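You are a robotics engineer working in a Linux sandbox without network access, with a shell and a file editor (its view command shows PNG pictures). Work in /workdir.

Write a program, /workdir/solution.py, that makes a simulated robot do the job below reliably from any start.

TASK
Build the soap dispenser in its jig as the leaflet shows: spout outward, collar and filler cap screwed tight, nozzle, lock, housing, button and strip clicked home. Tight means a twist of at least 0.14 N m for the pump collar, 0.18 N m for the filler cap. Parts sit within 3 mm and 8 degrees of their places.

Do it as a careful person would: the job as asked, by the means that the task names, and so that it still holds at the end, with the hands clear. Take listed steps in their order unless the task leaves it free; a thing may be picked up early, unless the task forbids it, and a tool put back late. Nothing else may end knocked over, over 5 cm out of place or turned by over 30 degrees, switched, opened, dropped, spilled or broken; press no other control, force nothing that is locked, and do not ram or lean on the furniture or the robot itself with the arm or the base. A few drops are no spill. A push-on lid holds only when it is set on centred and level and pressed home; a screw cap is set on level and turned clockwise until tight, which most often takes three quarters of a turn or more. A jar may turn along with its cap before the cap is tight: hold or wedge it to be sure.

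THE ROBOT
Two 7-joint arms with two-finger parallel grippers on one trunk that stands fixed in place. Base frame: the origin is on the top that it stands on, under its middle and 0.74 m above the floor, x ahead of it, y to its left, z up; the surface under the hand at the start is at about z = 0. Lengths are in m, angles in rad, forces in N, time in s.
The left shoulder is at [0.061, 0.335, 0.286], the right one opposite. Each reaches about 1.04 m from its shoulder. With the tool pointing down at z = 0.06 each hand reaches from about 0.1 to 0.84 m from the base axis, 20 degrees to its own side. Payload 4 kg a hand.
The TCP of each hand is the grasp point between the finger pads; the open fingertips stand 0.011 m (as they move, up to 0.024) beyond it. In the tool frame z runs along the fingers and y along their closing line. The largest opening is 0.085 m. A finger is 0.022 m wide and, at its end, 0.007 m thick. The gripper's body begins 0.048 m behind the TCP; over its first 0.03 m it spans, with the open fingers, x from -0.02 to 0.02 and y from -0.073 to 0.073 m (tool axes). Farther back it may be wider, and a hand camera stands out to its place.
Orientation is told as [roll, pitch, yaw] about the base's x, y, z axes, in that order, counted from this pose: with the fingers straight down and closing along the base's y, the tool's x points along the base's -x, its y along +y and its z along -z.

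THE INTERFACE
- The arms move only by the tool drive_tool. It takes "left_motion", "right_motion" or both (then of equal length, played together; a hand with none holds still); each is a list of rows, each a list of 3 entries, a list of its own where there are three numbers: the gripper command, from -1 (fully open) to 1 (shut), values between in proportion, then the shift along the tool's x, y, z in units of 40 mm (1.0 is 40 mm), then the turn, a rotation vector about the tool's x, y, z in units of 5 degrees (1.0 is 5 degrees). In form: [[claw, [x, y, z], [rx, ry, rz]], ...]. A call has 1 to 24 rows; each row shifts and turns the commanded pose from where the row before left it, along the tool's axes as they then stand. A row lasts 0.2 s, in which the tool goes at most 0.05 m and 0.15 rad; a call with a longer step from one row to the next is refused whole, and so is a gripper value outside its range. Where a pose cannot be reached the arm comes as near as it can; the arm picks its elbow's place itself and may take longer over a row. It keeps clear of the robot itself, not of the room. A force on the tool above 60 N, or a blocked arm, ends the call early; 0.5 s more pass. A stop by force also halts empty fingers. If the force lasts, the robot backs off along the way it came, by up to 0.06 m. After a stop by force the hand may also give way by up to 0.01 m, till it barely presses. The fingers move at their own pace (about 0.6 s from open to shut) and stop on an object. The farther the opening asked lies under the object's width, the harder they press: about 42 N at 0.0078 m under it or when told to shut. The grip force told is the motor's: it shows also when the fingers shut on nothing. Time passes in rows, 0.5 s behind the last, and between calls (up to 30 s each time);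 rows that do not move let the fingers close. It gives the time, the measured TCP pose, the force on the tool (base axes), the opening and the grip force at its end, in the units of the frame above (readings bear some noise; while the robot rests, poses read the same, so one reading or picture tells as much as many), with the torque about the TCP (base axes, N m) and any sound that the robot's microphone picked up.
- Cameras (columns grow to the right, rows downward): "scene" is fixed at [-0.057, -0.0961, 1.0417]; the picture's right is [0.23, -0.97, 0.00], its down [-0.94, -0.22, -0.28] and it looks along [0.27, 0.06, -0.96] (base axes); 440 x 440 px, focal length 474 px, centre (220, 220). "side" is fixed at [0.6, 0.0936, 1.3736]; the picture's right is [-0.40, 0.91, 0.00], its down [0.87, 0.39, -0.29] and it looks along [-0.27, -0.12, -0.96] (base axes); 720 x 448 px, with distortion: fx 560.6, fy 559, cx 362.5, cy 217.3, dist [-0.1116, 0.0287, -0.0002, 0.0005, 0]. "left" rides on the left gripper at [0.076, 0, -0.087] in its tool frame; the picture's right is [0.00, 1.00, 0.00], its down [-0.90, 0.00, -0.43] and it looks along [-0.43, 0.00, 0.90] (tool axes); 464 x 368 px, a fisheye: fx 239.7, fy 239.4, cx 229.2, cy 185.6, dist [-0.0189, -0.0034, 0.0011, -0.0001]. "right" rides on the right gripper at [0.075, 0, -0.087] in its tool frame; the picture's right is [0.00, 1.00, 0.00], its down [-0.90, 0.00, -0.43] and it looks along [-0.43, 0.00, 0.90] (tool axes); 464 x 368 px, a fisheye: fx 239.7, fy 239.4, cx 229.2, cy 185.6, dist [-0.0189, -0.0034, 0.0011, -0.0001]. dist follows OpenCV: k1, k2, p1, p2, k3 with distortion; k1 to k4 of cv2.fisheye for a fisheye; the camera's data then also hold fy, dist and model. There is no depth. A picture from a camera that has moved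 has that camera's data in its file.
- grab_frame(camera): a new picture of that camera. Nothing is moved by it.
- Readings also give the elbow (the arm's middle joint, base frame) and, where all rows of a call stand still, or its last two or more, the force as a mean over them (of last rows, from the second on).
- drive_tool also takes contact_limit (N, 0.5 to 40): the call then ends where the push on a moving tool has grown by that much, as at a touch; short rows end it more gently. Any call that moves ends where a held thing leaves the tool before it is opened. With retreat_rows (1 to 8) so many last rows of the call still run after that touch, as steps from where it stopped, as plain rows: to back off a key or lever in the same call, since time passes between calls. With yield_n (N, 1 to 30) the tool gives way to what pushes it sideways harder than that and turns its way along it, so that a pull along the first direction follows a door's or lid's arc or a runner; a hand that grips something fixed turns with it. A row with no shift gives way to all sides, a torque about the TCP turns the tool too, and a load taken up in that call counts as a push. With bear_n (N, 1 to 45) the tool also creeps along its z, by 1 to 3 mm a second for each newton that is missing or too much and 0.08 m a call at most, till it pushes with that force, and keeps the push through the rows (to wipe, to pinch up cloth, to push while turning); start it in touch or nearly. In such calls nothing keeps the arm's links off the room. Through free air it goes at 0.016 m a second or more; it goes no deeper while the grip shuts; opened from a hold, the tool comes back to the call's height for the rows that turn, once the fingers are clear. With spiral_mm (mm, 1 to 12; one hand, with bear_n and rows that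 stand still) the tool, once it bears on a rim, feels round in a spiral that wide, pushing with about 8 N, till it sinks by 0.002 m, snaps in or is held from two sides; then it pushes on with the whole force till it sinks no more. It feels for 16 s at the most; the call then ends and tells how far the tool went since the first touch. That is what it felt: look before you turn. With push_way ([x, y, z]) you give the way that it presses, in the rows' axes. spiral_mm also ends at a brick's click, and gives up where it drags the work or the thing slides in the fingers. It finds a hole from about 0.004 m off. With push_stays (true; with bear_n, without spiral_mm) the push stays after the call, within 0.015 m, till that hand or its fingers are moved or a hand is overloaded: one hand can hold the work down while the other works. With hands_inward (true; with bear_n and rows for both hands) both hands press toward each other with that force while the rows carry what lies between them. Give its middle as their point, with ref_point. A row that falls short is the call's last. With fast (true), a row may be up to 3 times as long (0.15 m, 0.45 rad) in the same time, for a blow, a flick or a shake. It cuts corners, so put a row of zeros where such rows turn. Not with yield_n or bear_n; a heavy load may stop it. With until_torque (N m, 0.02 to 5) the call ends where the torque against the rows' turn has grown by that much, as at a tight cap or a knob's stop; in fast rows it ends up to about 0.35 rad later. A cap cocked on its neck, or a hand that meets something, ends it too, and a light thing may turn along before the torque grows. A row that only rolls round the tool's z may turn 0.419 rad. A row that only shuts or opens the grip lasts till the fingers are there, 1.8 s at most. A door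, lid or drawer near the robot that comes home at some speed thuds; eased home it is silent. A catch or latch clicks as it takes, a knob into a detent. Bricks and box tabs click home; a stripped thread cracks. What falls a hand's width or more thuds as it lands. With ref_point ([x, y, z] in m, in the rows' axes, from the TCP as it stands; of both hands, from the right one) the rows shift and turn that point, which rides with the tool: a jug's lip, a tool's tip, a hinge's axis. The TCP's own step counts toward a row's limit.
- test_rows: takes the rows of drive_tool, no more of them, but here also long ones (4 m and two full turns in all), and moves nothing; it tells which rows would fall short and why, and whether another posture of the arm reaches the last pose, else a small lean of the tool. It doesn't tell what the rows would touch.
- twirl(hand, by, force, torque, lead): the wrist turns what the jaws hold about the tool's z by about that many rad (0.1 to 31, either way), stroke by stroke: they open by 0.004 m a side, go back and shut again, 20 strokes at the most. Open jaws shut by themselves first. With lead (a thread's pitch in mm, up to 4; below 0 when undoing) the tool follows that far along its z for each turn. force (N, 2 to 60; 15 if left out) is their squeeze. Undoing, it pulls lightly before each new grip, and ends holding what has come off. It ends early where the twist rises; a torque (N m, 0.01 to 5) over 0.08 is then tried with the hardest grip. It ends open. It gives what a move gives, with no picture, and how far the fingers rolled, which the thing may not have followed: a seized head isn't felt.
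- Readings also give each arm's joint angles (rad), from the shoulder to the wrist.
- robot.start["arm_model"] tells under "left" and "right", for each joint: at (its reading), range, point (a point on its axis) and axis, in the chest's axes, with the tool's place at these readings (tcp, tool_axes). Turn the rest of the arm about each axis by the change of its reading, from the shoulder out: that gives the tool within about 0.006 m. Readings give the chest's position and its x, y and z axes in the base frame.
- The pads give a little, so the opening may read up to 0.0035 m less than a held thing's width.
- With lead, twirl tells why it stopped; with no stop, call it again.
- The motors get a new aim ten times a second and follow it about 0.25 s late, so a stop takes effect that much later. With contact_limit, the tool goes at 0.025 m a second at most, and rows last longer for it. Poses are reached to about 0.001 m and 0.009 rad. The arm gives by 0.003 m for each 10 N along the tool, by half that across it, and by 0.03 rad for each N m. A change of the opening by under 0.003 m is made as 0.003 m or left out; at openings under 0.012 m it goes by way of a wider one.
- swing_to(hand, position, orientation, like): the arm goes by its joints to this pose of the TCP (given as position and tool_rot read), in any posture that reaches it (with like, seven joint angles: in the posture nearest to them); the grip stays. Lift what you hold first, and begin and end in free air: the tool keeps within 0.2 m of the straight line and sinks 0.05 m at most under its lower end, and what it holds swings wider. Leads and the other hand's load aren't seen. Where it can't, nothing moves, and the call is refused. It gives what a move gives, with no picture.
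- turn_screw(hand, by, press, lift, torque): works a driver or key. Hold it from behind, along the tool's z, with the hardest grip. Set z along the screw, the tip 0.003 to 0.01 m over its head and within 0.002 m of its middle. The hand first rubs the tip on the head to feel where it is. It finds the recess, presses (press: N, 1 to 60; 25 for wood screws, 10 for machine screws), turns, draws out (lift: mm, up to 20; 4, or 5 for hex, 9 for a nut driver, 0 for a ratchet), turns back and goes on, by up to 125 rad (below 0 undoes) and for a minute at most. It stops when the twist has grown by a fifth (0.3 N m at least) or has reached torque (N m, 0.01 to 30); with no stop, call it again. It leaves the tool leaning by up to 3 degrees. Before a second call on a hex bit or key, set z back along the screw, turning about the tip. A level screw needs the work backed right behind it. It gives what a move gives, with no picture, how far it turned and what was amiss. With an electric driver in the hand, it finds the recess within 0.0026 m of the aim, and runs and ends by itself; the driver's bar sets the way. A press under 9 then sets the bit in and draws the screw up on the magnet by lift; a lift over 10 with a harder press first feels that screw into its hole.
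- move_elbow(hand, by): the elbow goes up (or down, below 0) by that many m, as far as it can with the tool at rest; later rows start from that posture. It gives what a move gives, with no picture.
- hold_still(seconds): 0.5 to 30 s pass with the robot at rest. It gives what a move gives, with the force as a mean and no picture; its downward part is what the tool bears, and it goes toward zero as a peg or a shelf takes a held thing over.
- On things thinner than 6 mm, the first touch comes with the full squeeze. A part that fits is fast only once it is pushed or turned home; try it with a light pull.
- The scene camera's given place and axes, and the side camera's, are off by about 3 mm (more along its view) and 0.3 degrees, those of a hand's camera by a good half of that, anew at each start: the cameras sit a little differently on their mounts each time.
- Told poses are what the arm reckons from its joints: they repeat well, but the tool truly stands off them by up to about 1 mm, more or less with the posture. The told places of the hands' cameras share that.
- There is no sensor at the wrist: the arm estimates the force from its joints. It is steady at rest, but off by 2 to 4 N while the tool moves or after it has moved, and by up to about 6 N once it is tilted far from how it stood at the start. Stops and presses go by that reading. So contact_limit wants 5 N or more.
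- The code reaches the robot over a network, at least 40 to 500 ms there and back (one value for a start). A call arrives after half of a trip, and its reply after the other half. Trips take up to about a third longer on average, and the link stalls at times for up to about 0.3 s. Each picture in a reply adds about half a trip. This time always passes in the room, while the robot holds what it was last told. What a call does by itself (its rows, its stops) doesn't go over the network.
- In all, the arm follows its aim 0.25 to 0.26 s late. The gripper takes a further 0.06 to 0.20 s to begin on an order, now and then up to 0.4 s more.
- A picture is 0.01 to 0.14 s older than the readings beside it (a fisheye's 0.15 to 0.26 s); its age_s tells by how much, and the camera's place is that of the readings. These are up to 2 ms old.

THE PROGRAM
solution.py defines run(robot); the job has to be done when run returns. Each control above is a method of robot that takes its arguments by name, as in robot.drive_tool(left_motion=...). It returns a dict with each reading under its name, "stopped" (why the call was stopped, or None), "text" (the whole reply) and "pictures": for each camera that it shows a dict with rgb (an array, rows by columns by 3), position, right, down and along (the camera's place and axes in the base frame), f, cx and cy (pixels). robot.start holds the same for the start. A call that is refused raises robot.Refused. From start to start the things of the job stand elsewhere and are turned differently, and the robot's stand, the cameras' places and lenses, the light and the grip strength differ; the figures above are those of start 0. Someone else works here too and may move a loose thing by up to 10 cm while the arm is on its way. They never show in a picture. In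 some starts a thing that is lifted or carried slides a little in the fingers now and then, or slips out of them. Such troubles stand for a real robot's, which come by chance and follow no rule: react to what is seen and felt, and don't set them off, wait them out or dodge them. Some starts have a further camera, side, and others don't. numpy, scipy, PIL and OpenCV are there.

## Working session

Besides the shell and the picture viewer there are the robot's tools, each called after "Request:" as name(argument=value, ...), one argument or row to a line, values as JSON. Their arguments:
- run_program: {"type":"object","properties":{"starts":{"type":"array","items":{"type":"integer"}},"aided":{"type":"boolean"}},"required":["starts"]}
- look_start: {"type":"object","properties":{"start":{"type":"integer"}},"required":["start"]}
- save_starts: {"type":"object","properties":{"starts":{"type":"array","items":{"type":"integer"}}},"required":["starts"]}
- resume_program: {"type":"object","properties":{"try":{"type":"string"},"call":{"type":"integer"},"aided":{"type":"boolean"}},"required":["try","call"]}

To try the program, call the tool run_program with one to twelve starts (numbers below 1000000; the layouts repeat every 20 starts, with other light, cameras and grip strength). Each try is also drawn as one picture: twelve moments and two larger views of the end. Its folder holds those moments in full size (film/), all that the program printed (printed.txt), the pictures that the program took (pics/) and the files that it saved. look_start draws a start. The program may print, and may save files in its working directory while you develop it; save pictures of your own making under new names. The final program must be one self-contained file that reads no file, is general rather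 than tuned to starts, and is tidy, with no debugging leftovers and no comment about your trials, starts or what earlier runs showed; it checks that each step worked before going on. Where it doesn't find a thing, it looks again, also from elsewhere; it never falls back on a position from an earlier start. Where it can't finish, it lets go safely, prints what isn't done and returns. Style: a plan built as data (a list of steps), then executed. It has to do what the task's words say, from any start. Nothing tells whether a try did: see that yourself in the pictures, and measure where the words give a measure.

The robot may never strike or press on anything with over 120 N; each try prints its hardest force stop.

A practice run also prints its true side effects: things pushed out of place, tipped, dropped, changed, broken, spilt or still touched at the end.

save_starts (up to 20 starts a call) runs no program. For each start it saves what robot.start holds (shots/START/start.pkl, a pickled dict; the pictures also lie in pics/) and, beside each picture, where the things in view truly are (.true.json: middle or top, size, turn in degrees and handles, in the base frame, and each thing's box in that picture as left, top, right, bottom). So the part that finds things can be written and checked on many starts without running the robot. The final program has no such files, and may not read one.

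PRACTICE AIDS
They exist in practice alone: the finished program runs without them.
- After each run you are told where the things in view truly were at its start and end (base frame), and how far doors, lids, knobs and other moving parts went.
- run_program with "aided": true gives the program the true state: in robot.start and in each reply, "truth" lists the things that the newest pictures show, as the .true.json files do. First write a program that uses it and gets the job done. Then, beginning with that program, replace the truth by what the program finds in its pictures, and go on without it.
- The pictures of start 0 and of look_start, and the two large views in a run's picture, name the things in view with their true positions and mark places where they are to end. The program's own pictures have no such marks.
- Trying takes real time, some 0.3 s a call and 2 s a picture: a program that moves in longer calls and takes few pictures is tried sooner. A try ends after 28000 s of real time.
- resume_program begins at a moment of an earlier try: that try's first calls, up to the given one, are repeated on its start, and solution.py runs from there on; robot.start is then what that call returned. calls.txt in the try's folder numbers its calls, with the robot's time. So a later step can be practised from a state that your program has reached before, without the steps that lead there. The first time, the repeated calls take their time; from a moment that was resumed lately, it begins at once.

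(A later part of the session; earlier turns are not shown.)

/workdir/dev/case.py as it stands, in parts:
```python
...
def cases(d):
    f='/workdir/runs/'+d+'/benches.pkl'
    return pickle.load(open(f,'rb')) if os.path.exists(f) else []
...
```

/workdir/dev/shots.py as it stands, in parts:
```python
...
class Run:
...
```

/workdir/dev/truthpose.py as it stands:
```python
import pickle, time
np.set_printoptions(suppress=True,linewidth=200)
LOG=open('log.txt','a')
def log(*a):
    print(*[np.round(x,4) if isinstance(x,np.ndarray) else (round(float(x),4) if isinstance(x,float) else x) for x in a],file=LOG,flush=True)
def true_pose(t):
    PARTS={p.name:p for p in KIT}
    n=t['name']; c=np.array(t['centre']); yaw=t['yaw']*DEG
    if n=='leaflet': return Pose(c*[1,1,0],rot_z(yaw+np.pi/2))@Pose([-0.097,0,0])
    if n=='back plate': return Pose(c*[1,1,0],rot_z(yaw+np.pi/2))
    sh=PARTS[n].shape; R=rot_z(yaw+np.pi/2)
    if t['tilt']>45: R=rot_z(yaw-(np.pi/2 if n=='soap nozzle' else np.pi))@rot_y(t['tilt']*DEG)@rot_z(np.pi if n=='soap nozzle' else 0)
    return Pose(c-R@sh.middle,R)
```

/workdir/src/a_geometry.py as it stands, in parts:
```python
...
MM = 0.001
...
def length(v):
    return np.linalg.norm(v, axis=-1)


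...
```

```bash
cd /workdir; cp dev/final_a.py solution.py; for s in 516 503; do echo == $s; grep -E "TROUBLE|examine|search|pick|inspect|INJECT|drag|width" runs/033_start$s/log.txt | sed -n '/INJECT lock/,$p' | cut -c1-190 | head -34; done
```

```text
== 516
237/40/522 INJECT lock barrel (array([ -6., -60.,  28.]), 64)
237/40/522 TROUBLE lock barrel INJECTED
246/41/542 search lock barrel 1 missing ['lock barrel']
254/43/561 search lock barrel 2 missing ['lock barrel']
276/48/619 examine lock barrel 5 [ 0.412 -0.087  0.015] [0.651 0.649 0.645 0.632] ERR [-1.9 -1.5  0.7] tilt 64/115 yaw 0
308/56/674 search lock barrel 8 missing []
313/57/695 inspect front strip [1.56] ERR [-0.4 -1.  -0.5] tilt 0/0 yaw 0
313/57/695 pick front strip right moving [ 0.46  -0.269  0.025] -171.7868 0.0001 0.0441 0.0281
318/57/704    width 0.0281 0.0281 18.9 [-0.113  0.38  -0.33 ]
350/60/764 examine lock barrel 3 [ 0.413 -0.283  0.009] [0.068 0.044 0.043 0.028] ERR [  13.1 -245.3   27.7] tilt 64/23 yaw 0
355/61/785 search lock barrel 1 missing ['lock barrel']
363/63/803 search lock barrel 2 missing ['lock barrel']
385/68/861 examine lock barrel 5 [ 0.413 -0.086  0.015] [0.671 0.56  0.556 0.555] ERR [-0.3 -0.7  1.8] tilt 64/45 yaw 0
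415/76/912 search lock barrel 8 missing []
429/79/944 examine lock barrel 3 [ 0.265 -0.074  0.009] [0.36  0.285 0.281 0.261] ERR [-131.8   14.6   -7.8] tilt 64/78 yaw 0
434/80/970 search lock barrel 1 missing ['lock barrel']
442/82/990 search lock barrel 2 missing ['lock barrel']
464/87/1048 examine lock barrel 5 [ 0.411 -0.088  0.015] [0.677 0.592 0.586 0.573] ERR [-1.  -1.2  3.4] tilt 64/81 yaw -0
494/95/1101 search lock barrel 8 missing []
508/98/1132 examine lock barrel 3 [0.3   0.085 0.016] [0.923 0.908 0.647 0.603] ERR [-111.7  163.3  -12. ] tilt 64/180 yaw -0
512/99/1140 search lock barrel 1 missing ['lock barrel', 'filler sieve']
526/102/1169 examine lock barrel 3 [0.298 0.083 0.015] [0.922 0.875 0.65  0.585] ERR [-111.4  162.9  -12. ] tilt 64/180 yaw -0
541/105/1225 examine lock barrel 3 [0.299 0.083 0.016] [0.964 0.921 0.634 0.607] ERR [-111.5  163.4  -12. ] tilt 64/180 yaw 0
541/105/1225 pick lock barrel left moving [0.315 0.087 0.032] -166.5702 35.0 0.0318 0.0158
547/105/1258    width 0.0164 0.0158 17.5 [ 0.007 -0.053 -0.124]
569/106/1308 search filler sieve 1 missing []
584/109/1349 examine lock barrel 3 [0.31  0.08  0.009] [0.801 0.775 0.766 0.762] ERR [-97.  165.8 -12. ] tilt 64/180 yaw 0
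588/110/1356 search lock barrel 1 missing ['lock barrel', 'filler sieve']
602/113/1385 examine lock barrel 3 [0.312 0.086 0.015] [0.822 0.796 0.75  0.748] ERR [-96.5 171.6 -18.9] tilt 64/86 yaw 0
617/116/1427 examine lock barrel 3 [0.314 0.092 0.009] [0.818 0.79  0.747 0.687] ERR [-96.6 171.5 -18.9] tilt 64/86 yaw 0
617/116/1427 pick lock barrel left moving [0.308 0.073 0.028] -105.5815 20.0 0.0357 0.0197
622/116/1442    width 0.0168 0.0197 0.0 [0.333 0.732 0.179]
624/116/1445 TROUBLE lock barrel the fingers did not close on it as expected
632/117/1472 search filler sieve 1 missing []
== 503
307/46/628 INJECT lock barrel (array([ 10., -25.,  23.]), 86)
307/46/628 TROUBLE lock barrel INJECTED
315/47/643 search lock barrel 1 missing ['lock barrel']
323/49/664 search lock barrel 2 missing ['lock barrel']
345/54/725 examine lock barrel 5 [ 0.377 -0.089  0.015] [0.885 0.854 0.77  0.755] ERR [ 0.3  1.2 -0.3] tilt 86/83 yaw 0
373/61/783 search lock barrel 7 missing []
378/62/811 inspect front strip [1.52] ERR [-0.1  1.4 -0.5] tilt 0/0 yaw 0
378/62/811 pick front strip right moving [ 0.379 -0.431  0.025] 31.3628 0.0001 0.0441 0.0281
383/62/821    width 0.0281 0.0281 17.1 [ 0.231 -0.113  0.963]
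415/65/882 examine lock barrel 3 [ 0.41  -0.403  0.009] [0.191 0.182 0.182 0.178] ERR [  16.9 -331.3  -13.9] tilt 86/86 yaw -0
419/66/893 search lock barrel 1 missing ['lock barrel']
427/68/911 search lock barrel 2 missing ['lock barrel']
449/73/972 examine lock barrel 5 [ 0.377 -0.089  0.015] [0.791 0.766 0.716 0.713] ERR [ 4.5  2.6 -2.9] tilt 86/70 yaw 0
479/81/1028 search lock barrel 8 missing []
484/82/1048 inspect front strip [1.7] ERR [ 0.1  1.  -0.5] tilt 0/0 yaw -0
499/85/1080 examine lock barrel 3 [ 0.466 -0.383  0.009] [0.462 0.412 0.347 0.346] ERR [ 105.1 -277.4   -0.7] tilt 86/99 yaw -0
503/86/1090 search lock barrel 1 missing ['lock barrel']
511/88/1108 search lock barrel 2 missing ['lock barrel']
533/93/1167 examine lock barrel 5 [ 0.364 -0.031  0.015] [0.858 0.736 0.717 0.669] ERR [3.5 8.4 5.7] tilt 86/160 yaw -0
556/98/1231 examine lock barrel 5 [ 0.366 -0.164  0.015] [0.209 0.201 0.174 0.164] ERR [ -9.4 -77.4 -13.9] tilt 86/86 yaw -0
586/106/1287 search lock barrel 8 missing []
600/109/1320 examine lock barrel 3 [0.455 0.126 0.016] [1.02 0.98 0.67 0.63] ERR [ 78.3 220.1  -7. ] tilt 86/180 yaw 0
600/109/1320 pick lock barrel left moving [0.46  0.141 0.032] -111.8095 35.0 0.0318 0.0158
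606/109/1352    width 0.0161 0.0158 17.7 [-0.228  0.002  0.176]
639/112/1419 examine lock barrel 3 [0.49  0.11  0.009] [0.913 0.908 0.906 0.778] ERR [118.9 216.4 -13.9] tilt 86/86 yaw 0
643/113/1429 search lock barrel 1 missing ['lock barrel']
657/116/1460 examine lock barrel 3 [0.493 0.116 0.015] [0.914 0.891 0.847 0.815] ERR [119.1 215.4 -13.9] tilt 86/86 yaw -0
672/119/1507 examine lock barrel 3 [0.494 0.12  0.009] [0.898 0.89  0.863 0.74 ] ERR [118.5 213.7 -13.9] tilt 86/86 yaw 0
676/120/1517 search lock barrel 1 missing ['lock barrel']
690/123/1548 examine lock barrel 3 [0.493 0.116 0.015] [0.902 0.895 0.873 0.753] ERR [119.3 215.4 -13.9] tilt 86/86 yaw 0
705/126/1596 examine lock barrel 3 [0.494 0.12  0.009] [0.913 0.902 0.875 0.784] ERR [118.9 211.3  -7. ] tilt 86/180 yaw 0
705/126/1596 pick lock barrel left moving [0.5   0.132 0.032] -111.6913 35.0 0.0318 0.0158
711/126/1616    width 0.0161 0.0158 18.5 [ 0.005 -0.035  0.176]
727/126/1640 TROUBLE lock barrel it could not be made ready
```

```bash
cd /workdir && for s in 502 509; do echo == $s; grep -E "TROUBLE|examine|pick|INJECT|drag" runs/033_start$s/log.txt | tac | sed '/INJECT soap/q' | tac | cut -c1-200 | head -42; done
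```

```text
== 502
790/126/1674 INJECT soap nozzle (array([-12.,   2.,  25.]), 70)
790/126/1674 TROUBLE soap nozzle INJECTED
829/134/1774 examine soap nozzle 5 [ 0.353 -0.013  0.015] [0.76  0.718 0.693 0.659] ERR [-2.5  7.5  0.5] tilt 70/84 yaw -103
862/142/1845 TROUBLE soap nozzle no camera can get close to it
896/149/1933 examine soap nozzle 5 [0.366 0.017 0.015] [0.743 0.695 0.688 0.684] ERR [-3.1  4.8  2. ] tilt 70/108 yaw -98
941/160/2028 examine soap nozzle 3 [0.576 0.283 0.015] [0.274 0.27  0.262 0.239] ERR [227.4 294.7 -16.3] tilt 70/53 yaw -38
958/163/2060 examine soap nozzle 3 [0.651 0.201 0.015] [0.304 0.3   0.249 0.241] ERR [273.6 196.7 -12.5] tilt 70/0 yaw -87
1004/174/2152 examine soap nozzle 3 [0.368 0.205 0.013] [0.991 0.945 0.909 0.876] ERR [ 17.4 224.5 -12.5] tilt 70/180 yaw -5
1023/178/2197 examine soap nozzle 3 [0.366 0.206 0.015] [0.941 0.916 0.913 0.861] ERR [  9.1 229.  -12.5] tilt 70/180 yaw 128
1038/181/2240 examine soap nozzle 3 [0.363 0.211 0.012] [0.903 0.899 0.873 0.856] ERR [ 10.3 230.  -12.5] tilt 70/180 yaw 113
1038/181/2240 pick soap nozzle left moving [0.369 0.201 0.029] 111.8598 35.0 0.0308 0.0148
1077/184/2333 examine soap nozzle 3 [0.43  0.28  0.009] [0.731 0.728 0.724 0.712] ERR [ 77.1 300.  -12.4] tilt 70/168 yaw -82
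1095/188/2373 examine soap nozzle 3 [0.432 0.283 0.015] [0.749 0.739 0.732 0.732] ERR [ 74.8 303.7 -18.8] tilt 70/90 yaw -180
1127/195/2467 examine soap nozzle 5 [ 0.352 -0.013  0.015] [0.732 0.658 0.645 0.617] ERR [-2.5  5.3  2.8] tilt 70/106 yaw -114
1160/203/2541 TROUBLE soap nozzle no camera can get close to it
1185/208/2600 examine soap nozzle 3 [0.182 0.039 0.015] [0.155 0.147 0.145 0.145] ERR [-164.3   43.3   26.7] tilt 70/91 yaw 113
1209/213/2674 examine soap nozzle 5 [ 0.353 -0.013  0.015] [0.682 0.66  0.647 0.617] ERR [-2.7  7.9  4.8] tilt 70/107 yaw -125
1251/224/2748 examine soap nozzle 3 [0.623 0.2   0.015] [0.25 0.25 0.25 0.25] ERR [274.1 220.7 -16.3] tilt 70/53 yaw -84
1265/227/2774 examine soap nozzle 3 [0.576 0.287 0.015] [0.142 0.13  0.125 0.119] ERR [224.8 306.9 -18.8] tilt 70/90 yaw 36
1310/238/2870 examine soap nozzle 3 [0.57  0.288 0.015] [0.179 0.154 0.152 0.139] ERR [221.  303.3 -12.5] tilt 70/0 yaw -51
1344/246/2953 TROUBLE soap nozzle no camera can get close to it
1378/253/3042 examine soap nozzle 5 [0.364 0.033 0.015] [0.751 0.723 0.722 0.718] ERR [-3.  13.3 -2.2] tilt 70/115 yaw 98
1402/258/3117 examine soap nozzle 5 [ 0.353 -0.013  0.015] [0.765 0.718 0.714 0.699] ERR [-2.6  7.3  6. ] tilt 70/108 yaw -132
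1425/263/3183 examine soap nozzle 5 [ 0.351 -0.011  0.031] [0.793 0.78  0.764 0.712] ERR [-2.1  5.3  4.8] tilt 70/115 yaw -103
1425/263/3183 drag soap nozzle ('right', array([ 0.361, -0.008,  0.063]), 0, 0, array([  0., -25.,   0.]))
1443/263/3219 TROUBLE soap nozzle the fingers could not get at it
1468/268/3273 examine soap nozzle 5 [ 0.352 -0.038  0.03 ] [0.59  0.569 0.56  0.56 ] ERR [-3.4  8.5 -0.4] tilt 76/53 yaw 171
1468/268/3273 TROUBLE soap nozzle the fingers could not get at it
1504/276/3370 examine soap nozzle 5 [ 0.338 -0.016  0.015] [0.676 0.594 0.594 0.537] ERR [-1.1  4.4  2.5] tilt 76/57 yaw -118
1548/287/3459 examine soap nozzle 3 [0.574 0.291 0.015] [0.172 0.132 0.118 0.115] ERR [223.5 310.9 -18.8] tilt 76/90 yaw 40
1593/298/3555 examine soap nozzle 3 [0.577 0.288 0.015] [0.203 0.194 0.193 0.178] ERR [223.9 302.  -16.3] tilt 76/53 yaw -59
1627/306/3634 TROUBLE soap nozzle no camera can get close to it
1661/313/3723 examine soap nozzle 5 [0.363 0.033 0.015] [0.58  0.564 0.538 0.538] ERR [-0.5 12.3  2.6] tilt 76/106 yaw -69
1685/318/3798 examine soap nozzle 5 [ 0.341 -0.015  0.015] [0.605 0.575 0.556 0.538] ERR [ -5.2   8.7 -12.5] tilt 76/0 yaw -176
1708/323/3864 examine soap nozzle 5 [ 0.348 -0.011  0.012] [0.641 0.564 0.549 0.539] ERR [ -2.6   8.6 -18.8] tilt 76/90 yaw 90
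1708/323/3864 drag soap nozzle None
1708/323/3864 TROUBLE soap nozzle the fingers could not get at it
1733/328/3953 examine soap nozzle 5 [ 0.35  -0.011  0.006] [0.696 0.532 0.526 0.503] ERR [-5.   4.8  0.8] tilt 76/44 yaw -161
1733/328/3953 drag soap nozzle ('right', array([ 0.352, -0.015,  0.068]), 180, 10, array([-35.,   0.,   0.]))
1752/328/4010 TROUBLE soap nozzle the fingers could not get at it
1779/333/4082 examine soap nozzle 5 [ 0.313 -0.015  0.026] [0.583 0.55  0.541 0.541] ERR [-5.3  2.2 -0.4] tilt 76/31 yaw -102
1814/341/4194 examine soap nozzle 5 [ 0.352 -0.017  0.015] [0.637 0.6   0.564 0.553] ERR [-1.6  8.6  4.9] tilt 76/117 yaw -134
== 509
1666/283/3993 INJECT soap nozzle (array([ -6., -21.,  20.]), 90)
1666/283/3993 TROUBLE soap nozzle INJECTED
1704/291/4082 examine soap nozzle 5 [0.307 0.006 0.015] [0.757 0.757 0.747 0.741] ERR [-5.2 -1.9 -2.4] tilt 90/82 yaw 148
1727/296/4145 examine soap nozzle 5 [0.32  0.069 0.015] [0.787 0.76  0.759 0.711] ERR [-0.2  1.8  5.5] tilt 90/133 yaw -2
1773/307/4249 examine soap nozzle 3 [0.513 0.26  0.013] [0.749 0.728 0.678 0.678] ERR [202.3 259.3  -7.4] tilt 90/168 yaw 50
1791/311/4289 examine soap nozzle 3 [0.511 0.265 0.015] [0.797 0.79  0.753 0.709] ERR [201.4 259.   -7.5] tilt 90/180 yaw 57
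1823/318/4373 examine soap nozzle 5 [0.307 0.006 0.015] [0.831 0.786 0.773 0.763] ERR [-5.5 -0.6  1.6] tilt 90/89 yaw 142
1846/323/4436 examine soap nozzle 5 [0.318 0.07  0.015] [0.705 0.7   0.662 0.662] ERR [-2.5  5.8  7.4] tilt 90/117 yaw 38
1882/332/4519 pick front strip right moving [ 0.396 -0.253  0.025] -29.885 0.0001 0.0441 0.0281
1920/335/4581 examine soap nozzle 3 [ 0.37  -0.236  0.006] [0.065 0.055 0.043 0.041] ERR [  37.2 -289.7  -11.3] tilt 90/53 yaw -154
1956/343/4688 examine soap nozzle 5 [0.344 0.111 0.015] [0.341 0.233 0.227 0.222] ERR [35.1 86.3  8.7] tilt 90/171 yaw 56
1979/348/4750 examine soap nozzle 5 [0.307 0.006 0.015] [0.813 0.802 0.789 0.785] ERR [-5.7 -1.9 -0.2] tilt 90/85 yaw 143
2002/353/4812 examine soap nozzle 5 [0.304 0.007 0.02 ] [0.843 0.835 0.827 0.815] ERR [-5.7 -1.5 -0.6] tilt 90/89 yaw 142
2002/353/4812 drag soap nozzle ('left', array([0.311, 0.007, 0.05 ]), 0, 0, array([ 10., -15.,   0.]))
2016/353/4856 TROUBLE soap nozzle the fingers could not get at it
2043/358/4925 examine soap nozzle 5 [ 0.314 -0.008  0.019] [0.792 0.741 0.734 0.729] ERR [-5.1 -0.4  4.3] tilt 90/75 yaw 142
2043/358/4925 TROUBLE soap nozzle the fingers could not get at it
2080/366/5029 examine soap nozzle 5 [0.319 0.069 0.015] [0.746 0.745 0.74  0.687] ERR [-4.6  3.4 11.3] tilt 90/131 yaw 148
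2103/371/5092 examine soap nozzle 5 [0.308 0.005 0.015] [0.771 0.771 0.768 0.753] ERR [-5.5 -0.1  2.9] tilt 90/85 yaw 146
2128/376/5174 examine soap nozzle 5 [0.305 0.008 0.023] [0.793 0.785 0.774 0.765] ERR [-5.3 -0.6  1.5] tilt 90/79 yaw 139
2128/376/5174 drag soap nozzle ('right', array([ 0.312, -0.004,  0.054]), 0, 0, array([  5., -15.,   0.]))
2146/376/5207 TROUBLE soap nozzle the fingers could not get at it
2173/381/5276 examine soap nozzle 5 [ 0.311 -0.008  0.021] [0.784 0.747 0.743 0.742] ERR [-4.7 -1.2  0. ] tilt 90/85 yaw 134
2197/386/5335 examine soap nozzle 5 [0.305 0.01  0.02 ] [0.775 0.771 0.768 0.762] ERR [-4.5 -1.5  2.6] tilt 90/85 yaw 141
2197/386/5335 drag soap nozzle ('left', array([0.302, 0.002, 0.057]), 180, 10, array([  5., -20.,   0.]))
2216/386/5374 TROUBLE soap nozzle the fingers could not get at it
2241/391/5431 examine soap nozzle 5 [ 0.31  -0.011  0.023] [0.729 0.698 0.697 0.694] ERR [-5.2 -1.5  1.8] tilt 90/88 yaw 140
2266/396/5513 examine soap nozzle 5 [0.306 0.008 0.022] [0.671 0.669 0.665 0.661] ERR [-4.4 -1.6  1.1] tilt 90/70 yaw 133
2266/396/5513 TROUBLE soap nozzle the fingers could not get at it
2303/404/5613 examine soap nozzle 5 [0.317 0.07  0.015] [0.735 0.71  0.706 0.698] ERR [-3.6  5.2  7.6] tilt 90/115 yaw 37
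2326/409/5677 examine soap nozzle 5 [0.307 0.014 0.028] [0.727 0.703 0.691 0.664] ERR [-5.1  2.2  8.7] tilt 90/148 yaw 126
2326/409/5677 TROUBLE soap nozzle the fingers could not get at it
2351/414/5748 examine soap nozzle 5 [0.306 0.011 0.029] [0.726 0.719 0.706 0.68 ] ERR [-5.9  3.4 -7.5] tilt 90/0 yaw 120
2374/419/5812 examine soap nozzle 5 [0.305 0.012 0.013] [0.742 0.731 0.723 0.705] ERR [-4.  -2.4  3.1] tilt 90/93 yaw 142
2374/419/5812 drag soap nozzle ('left', array([0.304, 0.009, 0.058]), 150, 10, array([ 10., -15.,   0.]))
2393/419/5852 TROUBLE soap nozzle the fingers could not get at it
2420/424/5924 examine soap nozzle 5 [ 0.317 -0.008  0.023] [0.775 0.742 0.734 0.731] ERR [-3.2 -2.4  3. ] tilt 90/92 yaw 145
2445/429/5996 examine soap nozzle 5 [0.314 0.001 0.023] [1.29 1.27 1.23 1.08] ERR [ 0.7 -1.   0.1] tilt 90/88 yaw 2
2445/429/5996 drag soap nozzle ('right', array([0.311, 0.003, 0.055]), 150, 10, array([  0., -25.,   0.]))
2461/429/6039 TROUBLE soap nozzle the right arm was stopped: stopped in row 7 (right hand): the force on the tool changed by as much as was asked; the commanded pose now lies on the row's line, as far
2488/434/6117 examine soap nozzle 5 [ 0.318 -0.023  0.02 ] [0.77  0.749 0.706 0.672] ERR [-3.  -3.4 -2. ] tilt 90/96 yaw 145
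2488/434/6117 TROUBLE soap nozzle the fingers could not get at it
```

```bash
cd /workdir && cat dev/truthpose.py | sed -n '/def true_pose/,$p'; head -12 dev/vis.py | cut -c1-200; cat > /tmp/list.py <<'E'
exec(open('/workdir/dev/case.py').read())
out=[]
for S in (502,503,507,509,510,516):
    d='033_start%d'%S; r=Run(d); seen=[]
    for c in cases(d):
        if c['n']<4: continue
        t=next((t for k in c['views'][::-1] for t in (r.S[k-1][-1] or []) if t['name']==c['part']),None)
        if t is None or length((np.array(t['centre'])-c['place'])[:2])>0.025: continue
        key=(c['part'],*np.round(np.array(t['centre'])/0.003),round(t['yaw']/15))
        if key in seen: continue
        seen.append(key); out.append((d,c['pic']))
        print(d,c['pic'],c['part'],np.round((np.array(t['centre'])-c['board'][0])/MM),t['tilt'],t['yaw'])
pickle.dump(out,open('/tmp/cases.pkl','wb')); print(t)
E
export OMP_NUM_THREADS=1; python3 /tmp/list.py
```

```text
def true_pose(t):
    PARTS={p.name:p for p in KIT}
    n=t['name']; c=np.array(t['centre']); yaw=t['yaw']*DEG
    if n=='leaflet': return Pose(c*[1,1,0],rot_z(yaw+np.pi/2))@Pose([-0.097,0,0])
    if n=='back plate': return Pose(c*[1,1,0],rot_z(yaw+np.pi/2))
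    sh=PARTS[n].shape; R=rot_z(yaw+np.pi/2)
    if t['tilt']>45: R=rot_z(yaw-(np.pi/2 if n=='soap nozzle' else np.pi))@rot_y(t['tilt']*DEG)@rot_z(np.pi if n=='soap nozzle' else 0)
    return Pose(c-R@sh.middle,R)
import glob,json,os,sys
sys.path.insert(0,'/workdir/dev')
for _f in sorted(glob.glob('/workdir/src/*.py')): exec(compile(open(_f).read(),_f,'exec'))
from cam import loadpic,save,grid
np.set_printoptions(suppress=True,precision=2,linewidth=170)
def nominal(hand):
    d=loadpic(f'/workdir/shots/18/pics/000_{hand}.png'); import pickle; st=pickle.load(open('/workdir/shots/18/start.pkl','rb'))
    tool=Pose(st[hand+'_position'],Rotation.from_euler('xyz',st[hand+'_tool_rot']).as_matrix()@DOWN_FRAME)
    return tool.inv()@Pose(d['position'],np.stack([d[k] for k in('right','down','along')],1))
NOM={h:nominal(h) for h in SIDES}
def pic(run,n): return glob.glob('/workdir/runs/%03d*/pics/%03d_[lr]*.png'%(run,n))[0]
def view(f,opening=0.085,mount=None):
033_start502 28 tank seal [  7. -16.  19.] 0 131.0
033_start502 74 tank seal [  3. -26.  19.] 0 130.0
033_start502 101 lock barrel [74. 64. 16.] 0 -153.0
033_start502 134 soap nozzle [-12.   2.  25.] 70 179.0
033_start502 268 soap nozzle [-13.   0.  25.] 76 177.0
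033_start502 374 soap nozzle [-13.  -9.  24.] 90 180.0
033_start502 387 soap nozzle [ -9. -12.  20.] 90 178.0
033_start503 29 tank seal [  3. -38.  19.] 0 -14.0
033_start503 54 lock barrel [ 10. -25.  23.] 86 150.0
033_start507 28 tank seal [ -0. -39.  19.] 0 168.0
033_start507 109 lock barrel [ 82. -30.   9.] 86 -39.0
033_start507 129 soap nozzle [  8. -38.  27.] 0 -97.0
033_start507 195 soap nozzle [  8. -56.  27.] 0 -97.0
033_start507 269 soap nozzle [  9. -61.  27.] 0 -98.0
033_start507 284 soap nozzle [ -9. -58.  20.] 90 -72.0
033_start507 309 soap nozzle [  9. -58.  27.] 0 -112.0
033_start509 62 lock barrel [  0. -34.  23.] 86 -1.0
033_start509 233 lock barrel [  1. -34.  23.] 86 -2.0
033_start509 291 soap nozzle [ -6. -21.  20.] 90 -142.0
033_start509 358 soap nozzle [ -5. -22.  20.] 90 -144.0
033_start509 381 soap nozzle [ -6. -19.  20.] 90 -137.0
033_start509 391 soap nozzle [ -5. -21.  20.] 90 -130.0
033_start509 424 soap nozzle [  1. -27.  20.] 90 -134.0
033_start509 434 soap nozzle [  7. -32.  20.] 90 -130.0
033_start510 28 tank seal [ -4. -15.  19.] 0 60.0
033_start510 70 tank seal [ -4. -25.  19.] 0 62.0
033_start510 86 lock barrel [ -8. -54.  23.] 86 54.0
033_start510 355 lock barrel [ -8. -50.  23.] 86 61.0
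033_start510 411 lock barrel [ -9. -43.  23.] 86 86.0
033_start510 554 soap nozzle [ -1. -33.  20.] 90 -20.0
033_start510 697 soap nozzle [ -3. -41.  20.] 90 -20.0
033_start510 720 soap nozzle [ -3. -40.  20.] 90 -22.0
033_start510 725 soap nozzle [ -3. -39.  20.] 90 -23.0
033_start510 730 soap nozzle [ -4. -44.  20.] 90 -17.0
033_start516 26 tank seal [-80.  39.   5.] 180 -95.0
033_start516 48 lock barrel [ -6. -60.  28.] 64 -155.0
{'name': 'lock barrel', 'centre': [0.41, -0.08, 0.028], 'size': [0.02, 0.02, 0.032], 'yaw': -155.0, 'tilt': 64, 'foot_top_z': [0.009, 0.046]}
```

```bash
cd /workdir; ls; wc -l src/* solution.py; cat build.sh; cat dev/case.py
```

```text
__pycache__
build.sh
dev
pics
runs
shots
solution.py
src
start0
   119 src/a_geometry.py
   158 src/b_arm.py
   126 src/c_drive.py
   162 src/d_shapes.py
   216 src/e_camera.py
   120 src/f_parts.py
    64 src/g_bench.py
   375 src/h_find.py
   201 src/i_move.py
   251 src/j_grip.py
   239 src/k_scout.py
   281 src/l_work.py
    30 src/m_plan.py
  2245 solution.py
  4587 total
#!/bin/bash
# dev build: with logs;  "final": without
cd /workdir
if [ "$1" = final ]; then cat src/*.py | grep -vE "^\s*(log\(|trace = \[\]|trace\.append)" > solution.py
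else cat src/*.py dev/hooks.py $@ > solution.py; fi
python3 -m py_compile solution.py && wc -l solution.py
exec(open('/workdir/dev/shots.py').read())
import time,sys
class FakeArm:
    def __init__(s,h): s.aim=PARK[h]
class FakeRig: arms={h:FakeArm(h) for h in SIDES}
def cases(d):
    f='/workdir/runs/'+d+'/benches.pkl'
    return pickle.load(open(f,'rb')) if os.path.exists(f) else []
def bench_of(c):
    B=Bench(); B.board=Pose(*c['board']); B.plate=Pose(*c['plate']); B.leaflet=c['leaflet'] and Pose(*c['leaflet'])
    B.loose={PARTS[n]:Pose(*P) for n,P in c['loose'].items()}
    B.seated={st.part:st.seat for st in PLAN if st.part.name in c['seated']}
    return B
def spotters_of(r,c,B):
    V=[r.view(k) for k in c['views']]; nj=len(V)-3
    sp=[Spotter(v,B,r.view(c['record'][i]) if i<nj else None) for i,v in enumerate(V)]
    for s in sp: s.strike_parts(B.loose.items())
    return sp
def truth_of(sp,name):
    return next((s.view.truth[name] for s in sp[::-1] if name in s.view.truth),None)
def seat_of(B,part): return B.plate@next(st.seat for st in PLAN if st.part is part)
def describe(g):
    return g and '%s %s %s lean %.0f w %.1f'%(g.load.part.name,g.hand,'direct' if g.landing is None else 'land tilt %.0f'%((g.landing@g.load.pose).tilt/DEG),180-g.tool.tilt/DEG,g.load.width/MM)
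def locate(sp,B,part,place): return Locator(sp,B,part).fits(place)
def tidied(part,P): return part.tidied(P)
```

```bash
cd /workdir; cat src/h_find.py
```

```text
# ---------------------------------------------------------------- finding the jig and the leaflet

CELL = 0.004
MAP = np.stack(np.meshgrid(np.arange(-0.1, 1.1, CELL), np.arange(-0.7, 0.8, CELL), [0.0]), -1)[:, :, 0]


def top_views(views, pictures, height):
    """The pictures laid on a level map; NaN where a camera does not see it."""
    pixels = [view.project(MAP + UP * height) for view in views]
    return np.array([np.where(view.lookup(view.open, at), view.lookup(picture, at), np.nan)
                     for view, picture, at in zip(views, pictures, pixels)], np.float32)


def best_match(chart, pattern, yaws):
    """The level pose at which a pattern, a function of x and y, agrees best with a map, and how well."""
    reach = 75
    cells = np.stack(np.meshgrid(*[np.arange(-reach, reach + 1) * CELL] * 2), -1)
    found = []
    for yaw in yaws:
        kernel = pattern(*np.moveaxis(cells @ rot_z(yaw)[:2, :2], -1, 0)).astype(np.float32)
        merit = cv2.filter2D(chart, -1, kernel / abs(kernel).sum(), borderType=cv2.BORDER_CONSTANT)
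        found.append((merit.max(), Pose(MAP.reshape(-1, 3)[merit.argmax()], rot_z(yaw))))
    return max(found, key=first)


def find_jig(views):
    """The jig's wooden rim shows where it is."""
    def rim(x, y):
        out = np.maximum(abs(x) - 0.056, abs(y) - 0.15)
        return np.select([out < -0.022, out < 0, out < 0.016], [-0.5, 1, -0.5], 0)

    wood = [(view.tone[..., 0] > 0.2) & (view.tone[..., 1] < -0.04) for view in views]
    layers = top_views(views, wood, 0.01)
    chart = np.nansum(2 * layers - 1, 0) / np.isfinite(layers).sum(0).clip(1)
    merit, pose = best_match(chart.astype(np.float32), rim, np.arange(-40, 41, 4) * DEG)
    if merit < 0.35:
        raise Trouble("the jig is not in sight")
    view = min(views, key=lambda v: length(v.pose.p - pose.p) - v.sees(pose(BOARD.points)).mean())
    return settle([view], pose, [(BOARD, Pose())], play(6, 6, yaw=3), play(3, 3, 1, yaw=3))[0]


def calibrate(views, board):
    """The camera's mount and the poses of board and plate, from views of the jig all round one wrist roll."""
    level = Pose(R=views[0].told.R.T @ views[0].tool.R)

    def remount(values):
        """A roll cannot tell a camera turned about the vertical from a turned jig, so that turn is left out."""
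        return level @ Pose(values[:3], rot_about([*values[3:5], 0])) @ level.inv()

    def shifted(pose, tilt, values):
        return pose.changed(np.r_[values[:2], 0, tilt, values[2]])

    seen = [settle([view], board, [(BOARD, Pose())], play(9, 9, 5), play(3, 3, 3, yaw=1))[0] for view in views]
    board = plate = Pose(np.mean([pose.p for pose in seen], 0) * [1, 1, 0], seen[0].R)
    mount = Pose(np.mean([(board.p - pose.p) @ view.told.R for pose, view in zip(seen, views)], 0))
    spreads = [0.003] * 3 + [0.005] * 2 + [0.003] * 2 + [0.003, 0.003, 0.01] * 2
    for _ in range(3):
        pairs = []
        for view in views:
            view.set_mount(mount)
            pairs += [(Tracing(view, board, [(BOARD, Pose())], [(PLATE, plate)]),
                       lambda v, eye=view.pose: (eye @ remount(v)).inv() @ shifted(board, v[5:7], v[7:10])),
                      (Tracing(view, plate, [(PLATE, Pose())], [(BOARD, board)]),
                       lambda v, eye=view.pose: (eye @ remount(v)).inv() @ shifted(plate, v[5:7], v[10:]))]
        fit = fit_edges(pairs, spreads, np.zeros(13), (3, 2, 1))
        mount = mount @ remount(fit.values)
        board, plate = shifted(board, (0, 0), fit.values[7:10]), shifted(plate, (0, 0), fit.values[10:])
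    if fit.support < 0.3:
        raise Trouble("the jig does not look as it should")
    log('calib', mount.p/MM, turn_vector(mount.R)*1000, 'sup', fit.support, 'tilt', fit.values[5:7]*1000, board.p/MM, (plate.p-board.p)/MM, board.yaw/DEG, plate.yaw/DEG)
    return mount, board, plate


def find_leaflet(views, board):
    """The leaflet is the large thing that covers the mat in every view."""
    def foot(x, y):
        out = np.maximum(-x, abs(y) - 0.21)
        return np.select([x > 0.12, out < -0.03, out < 0, out < 0.016], [0, 0.3, 1, -1], 0)

    layers = top_views(views, [view.marks for view in views], 0.0)
    chart = np.where(np.isfinite(layers).any(0), np.nan_to_num(layers, nan=1.0).min(0), 0)
    x, y, _ = np.moveaxis(board.inv()(MAP), -1, 0)
    chart[(x > 0.375) | (y < OWN_SIDE[0]) | (y > OWN_SIDE[1])] = 0
    merit, pose = best_match(chart.astype(np.float32), foot, np.arange(-45, 46, 3) * DEG)
    if merit < 0.4:
        return None
    front = [view for view in views if (pose @ LEAFLET_FACE.pose).inv()(view.pose.p)[2] > 0.05]
    return settle(front, pose, [(Shape(LEAFLET_FACE), Pose())], play(8, 12, yaw=2.3), play(10, 10, yaw=3))[0]


# ---------------------------------------------------------------- telling the loose parts by outline and colour

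BORDER = 4
FLANGE_FLANKS = np.array(list(product([*range(-11, -5), *range(6, 12)], [0], range(27, 32)))) * MM
GONE, MATCH, LONE_MATCH = 0.24, 0.4, 0.55


def window(picture, corner, shape):
    """A patch of a picture, with zeros where it juts out."""
    shift = np.float32([[1, 0, -corner[0]], [0, 1, -corner[1]]])
    return cv2.warpAffine(picture, shift, tuple(shape[1::-1]), flags=cv2.INTER_NEAREST)


def colour_miss(part, tones):
    """How far the better half of some pixels lies from a part's colour."""
    hue = np.percentile(length(tones[:, :2] - part.tone[:2]), 40) / (0.07 + 0.3 * length(part.tone[:2]))
    return 0.1 * hue ** 2 + min(0.2, (0.15 if part.mirrors else 0.5) * (np.median(tones[:, 2]) - part.tone[2]) ** 2)


def colour_fits(part, tones):
    return np.percentile(length(tones[:, :2] - part.tone[:2]), 10) < 0.1 + 0.3 * length(part.tone[:2])


class Spotter:
    """Looks for parts in one view, in the pixels that nothing known accounts for.

    On the jig a part shows only against an earlier view from the same place.
    """

    def __init__(self, view, bench, before=None):
        self.view, self.bench = view, bench
        x, y, _ = np.moveaxis(bench.board.inv()(view.mat_points()), -1, 0)
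        red, blue = view.tone[..., 0], view.tone[..., 1]
        line = (y < OWN_SIDE[0] + 0.04) & (blue < -0.08) & (red > 0) & (red < -0.95 * blue)
        self.marks = view.marks * (view.open & (x < 0.375) & (y < OWN_SIDE[1]))
        self.strike(line.astype(np.uint8))
        fixed = self.strike(view.cover(bench.fixtures()))
        if before:
            self.marks[fixed] = (view.changes(before) * view.open)[fixed]

    def strike(self, mask):
        struck = cv2.dilate(mask, np.ones((3, 3), np.uint8)) > 0
        self.marks[struck & (self.marks > 0)] = 0
        return struck

    def strike_parts(self, placed):
        self.strike(self.view.cover([(part.shape, pose) for part, pose in placed]))

    def filling(self, part, pose):
        """The marked less the unmarked area within a part's outline."""
        mask, corner = self.view.patch(part.outline(pose), part.shape.breaks, pose, 0)
        return window(self.marks, corner, mask.shape)[mask > 0].sum() * self.view.pixel_size(pose.p) ** 2

    def match(self, part, pose, reach):
        """How well a part's outline fits within so many pixels of a pose, where, and how much of it is in sight."""
        view, middle = self.view, pose(part.shape.middle)
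        way = view.pose.p - middle
        if length(way[:2]) > 1.2 * way[2] or not view.sees(middle):
            return 0.0, pose, 0.0
        mask, corner = view.patch(part.outline(pose), part.shape.breaks, pose, BORDER)
        rim = cv2.dilate(mask, cv2.getStructuringElement(cv2.MORPH_ELLIPSE, (7, 7))) - mask
        kernel = np.float32(mask / mask.sum() - rim / rim.sum()) / 2
        field = window(self.marks, corner - reach, np.add(mask.shape, 2 * reach))
        _, merit, _, at = cv2.minMaxLoc(cv2.matchTemplate(field, kernel, cv2.TM_CCORR))
        shift = np.array(at) - reach
        marks = window(self.marks, corner + shift, mask.shape)
        shown = (mask > 0) & (marks > 0)
        if shown.any():
            merit -= colour_miss(part, window(view.tone, corner + shift, mask.shape)[shown])
        there = view.ground(view.project(middle) + shift, middle[2])
        return merit, pose.moved(there - middle), (marks[mask + rim > 0] != 0).mean()

    def patches(self, slant):
        """The marked patches on our side of the line, as middle pixel, extent in pixels, area and tones."""
        view = self.view
        solid = cv2.morphologyEx(np.uint8(self.marks > 0), cv2.MORPH_OPEN, np.ones((2, 2), np.uint8))
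        count, labels, stats, centres = cv2.connectedComponentsWithStats(solid)
        for k in range(1, count):
            spot = view.ground(centres[k], 0.012)
            area, way = stats[k, cv2.CC_STAT_AREA] * view.pixel_size(spot) ** 2, view.pose.p - spot
            if area > 7e-5 and length(way[:2]) < slant * way[2] and self.bench.owns(spot):
                yield centres[k], stats[k, 2:4].max(), area, view.tone[labels == k]

    def guesses(self, parts, slant):
        """For each patch, the best pose of each part that it could be."""
        for (pixel, extent, area, tones), part in product(self.patches(slant), parts):
            size = np.sort(part.shape.size)
            if area > 0.3 * size[0] * size[1] and colour_fits(part, tones):
                reach = 2 + int(max(0, extent - size[2] / self.view.pixel_size(self.view.ground(pixel, 0.012))) / 2)
                for rest in part.rests:
                    yield part, self.best_turn(part, rest, pixel, min(reach, 30))

    def best_turn(self, part, rest, pixel, reach):
        spot = self.view.ground(pixel, rest(part.shape.middle)[2]) * [1, 1, 0]

        def tried(yaw):
            return *self.match(part, Pose(spot, rot_z(yaw)) @ rest, reach), yaw

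        ways = part.ways if rest is part.rests[0] else 1
        if ways == 0:
            return tried(0.0)[1]
        best = max(map(tried, np.arange(0, 360 / ways, 15) * DEG), key=first)
        return max([best] + [tried(best[3] + turn * DEG) for turn in (-5, 5)], key=first)[1]


def verdict(spotters, part, pose):
    """How well the views that show the place bear out a part there; NaN if none shows it."""
    merits, _, shares = zip(*[spotter.match(part, pose, 2) for spotter in spotters])
    weights = [(share > 0.6) * share ** 4 / s.view.pixel_size(pose.p) ** 2 for share, s in zip(shares, spotters)]
    return np.average(merits / np.maximum(shares, 0.6), weights=weights) if any(weights) else np.nan


def share_out(guesses):
    """At most one place for each part and one part for each place, with the highest merit in all."""
    places, best = [], {}
    for merit, part, pose in sorted(guesses, key=lambda guess: -guess[0]):
        middle = pose(part.shape.middle) * [1, 1, 0]
        near = [k for k, (spot, radius) in enumerate(places) if length(spot - middle) < radius]
        if not near:
            places.append((middle, 0.006 + np.median(part.shape.size) / 2))
        best.setdefault((KIT.index(part), near[0] if near else len(places) - 1), (merit, pose))
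    merits = np.zeros((len(KIT), len(places)))
    for pair, (merit, _) in best.items():
        merits[pair] = merit
    return [(KIT[pair[0]], best[pair][1]) for pair in zip(*linear_sum_assignment(-merits)) if pair in best]


def take_stock(bench, spotters):
    """Forgets the parts that the views show to be gone, and looks for those whose places are not known."""
    for part, pose in list(bench.loose.items()):
        if verdict(spotters, part, pose) < GONE:
            bench.lose(part)
    known, least = list(bench.loose.items()), MATCH if len(spotters) > 2 else LONE_MATCH
    for slant in (0.6, 1.2):
        for spotter in spotters:
            spotter.strike_parts(known)
        guesses = [(verdict(spotters, part, pose) * 0.6 ** bench.doubts(part, pose(part.shape.middle)), part, pose)
                   for spotter in spotters for part, pose in spotter.guesses(bench.missing(), slant)
                   if bench.owns(pose.p)]
        known = share_out([guess for guess in guesses if guess[0] > least])
        for part, pose in known:
            bench.note(part, pose)
    for spotter in spotters:
        spotter.strike_parts(known)


def leftovers(bench, spotters, part):
    """The places of patches that nothing accounts for and that could be a part, the likeliest first."""
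    size, found, places = np.sort(part.shape.size), [], []
    for spotter in spotters:
        for pixel, _, area, tones in spotter.patches(1.0):
            place = spotter.view.ground(pixel, 0.015)
            if area > 0.2 * size[0] * size[1] and colour_fits(part, tones):
                miss = colour_miss(part, tones) + 0.1 * abs(np.log(area / size[1] / size[2]))
                found.append((miss + 0.3 * bench.doubts(part, place), place))
    for _, place in sorted(found, key=first):
        if all(length(place - other) > 0.04 for other in places):
            places.append(place)
    return places


def close_fits(view, bench, part):
    """A loose part's exact pose from a close view, for each of its rests and ends, with the merits, best first."""
    others, spotter = bench.things(but=part), Spotter(view, bench)
    pixel = view.project(bench.loose[part](part.shape.middle))
    found = []
    for rest in part.rests:
        lying = rest is not part.rests[0]
        rough = spotter.best_turn(part, rest, pixel, 9)
        leeway = play(3, 3, yaw=(lying or part.ways > 0) * min(20, 0.006 / length(part.shape.size[:2]) / DEG))
        for turn in (0.0, np.pi) if lying or part.ways == 1 else (0.0,):
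            middle = Pose(rough(part.shape.middle))
            shown = Pose(R=rot_z(turn)) @ middle.inv() @ rough
            there, fit = settle([view], middle, [(part.shape, shown)], leeway, leeway, others)
            merit, pose, share = spotter.match(part, there @ shown, 1)
            if part.mirrors and lying:
                merit, pose, share = max((spotter.match(part, there.changed(play(yaw=nudge)) @ shown, 4)
                                          for nudge in range(-12, 13, 2)), key=first)
                flanks = view.lookup(spotter.marks, view.project(pose(FLANGE_FLANKS))).mean()
                found.append((1.6 * merit / max(share, 0.6) + 0.3 * flanks, pose))
            else:
                found.append((fit.support + merit / max(share, 0.6), there @ shown))
    return sorted(found, key=lambda trial: -trial[0])


# ---------------------------------------------------------------- a part that may lie any way up

def headings(part, level):
    """The yaws at which a part looks different, when its axis is upright or is not."""
    return np.arange(0, 360 / (part.ways or 360) if level else 360, 20) * DEG


def climb(merit, middle, moves):
    """The best pose that steps of these sizes, and then smaller ones, lead to."""
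    best = merit(middle)
    for scale in (1, 0.5, 0.25):
        for _ in range(4):
            last = middle
            for move in np.diag(moves * scale)[moves > 0]:
                for trial in (middle.changed(move), middle.changed(-move)):
                    if (value := merit(trial)) > best:
                        best, middle = value, trial
                        break
            if middle is last:
                break
    return best, middle


class Locator:
    """Finds a part's pose in views from several sides, by its outline and then by its edges.

    A part lies on the mat on a stable side, or it is propped by something else; it neither floats nor sinks in.
    """

    def __init__(self, spotters, bench, part):
        self.spotters, self.part, self.others = spotters, part, bench.things(but=part)
        self.props, self.room = Room(bench.blocks(but=part)), Room(bench.blocks(but=part) + [MAT])
        self.skin, self.centred = part.shape.skin, Pose(-part.shape.middle)

    def misfit(self, pose, room):
        return max(0.0, abs(room.gap(pose(self.skin))) - 0.0015)

    def outline_merit(self, pose):
        return (np.mean([spotter.filling(self.part, pose) for spotter in self.spotters])
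                - 0.3 * self.misfit(pose, self.room) * np.median(self.part.shape.size))

    def lowered(self, middle):
        for _ in range(5):
            middle = middle.raised(-self.room.gap((middle @ self.centred)(self.skin)))
        return middle

    def by_edges(self, frame, lie, spreads):
        for _ in range(2):
            frame, fit = settle([spotter.view for spotter in self.spotters], frame, [(self.part.shape, lie)],
                                play(), spreads, self.others)
        return fit, frame @ lie

    def flat(self, spot):
        """For each stable side, the fits with the ends either way round."""
        for rest in self.part.sides:
            def merit(frame):
                return self.outline_merit(frame @ rest)

            yaws = headings(self.part, np.sin(rest.tilt) < 0.1)
            _, best = max((climb(merit, Pose(spot * [1, 1, 0], rot_z(yaw)), play(4, 4)) for yaw in yaws), key=first)
            for turn in (0, 180) if yaws[-1] > np.pi else (0,):
                _, frame = climb(merit, best.changed(play(yaw=turn)), play(3, 3, yaw=10))
                yield 0.0, *self.by_edges(frame, rest, play(3, 3, yaw=8))

    def propped(self, spot):
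        """Fits at any tilt, with the doubt that they raise."""
        def merit(middle):
            return self.outline_merit(middle @ self.centred)

        part, turning, found = self.part, float(self.part.ways > 0), []
        above, spins = spot + UP * part.shape.size.max() / 2, np.arange(0, 360 / (part.ways or 360), 45) * DEG
        trials = [max((self.lowered(Pose(above, rot_z(yaw) @ rot_x(tilt * DEG) @ rot_z(spin)))
                       for yaw in headings(part, tilt % 180 == 0)), key=merit)
                  for tilt in range(0, 181, 30) for spin in (spins if tilt % 180 else [0.0])]
        for _, middle in sorted((climb(merit, trial, play(4, 4, 4, 12, 12, 12 * turning))
                                 for trial in sorted(trials, key=merit)[-14:]), key=first, reverse=True)[:8]:
            for flip in (play(), play(roll=180), play(pitch=180), play(yaw=180))[:4 if turning else 2]:
                pose = middle.changed(flip) @ self.centred
                if self.misfit(pose, self.props) < 0.004 and all(
                        pose.angle_to(other) > 8 * DEG or length(pose.p - other.p) > 0.003 for other in found):
                    fit, pose = self.by_edges(middle.changed(flip), self.centred, play(3, 3, 3, 8, 8, 8 * turning))
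                    found.append(pose)
                    yield 0.08 + 40 * max(0.0, self.misfit(pose, self.props) - self.misfit(pose, self.room)), fit, pose

    def fits(self, place):
        """The poses that the part may have near a place, with their merits, best first."""
        size = self.part.shape.size
        spots = place * [1, 1, 0] + lattice((-0.03, 0.03), (-0.03, 0.03), (0.006, 0.1), 0.004)
        votes = sum(s.view.lookup(cv2.blur(s.marks, (int(np.median(size) / s.view.pixel_size(place)),) * 2),
                                  s.view.project(spots)) for s in self.spotters)
        spot = spots[np.argmax(votes - 10 * length(spots - place))]
        found = list(self.flat(spot))
        if self.props.gap(np.array([spot, spot * [1, 1, 0]])) < 0.7 * size.max() + 0.005:
            found += self.propped(spot)
        count = np.mean([fit.count for _, fit, _ in found]) + 1
        return sorted(((0.25 + (fit.support - 0.25) * fit.count / count - 40 * self.misfit(pose, self.room) - doubt
                        + np.nan_to_num(verdict(self.spotters, self.part, pose)), self.part.tidied(pose))
                       for doubt, fit, pose in found), key=first, reverse=True)
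```

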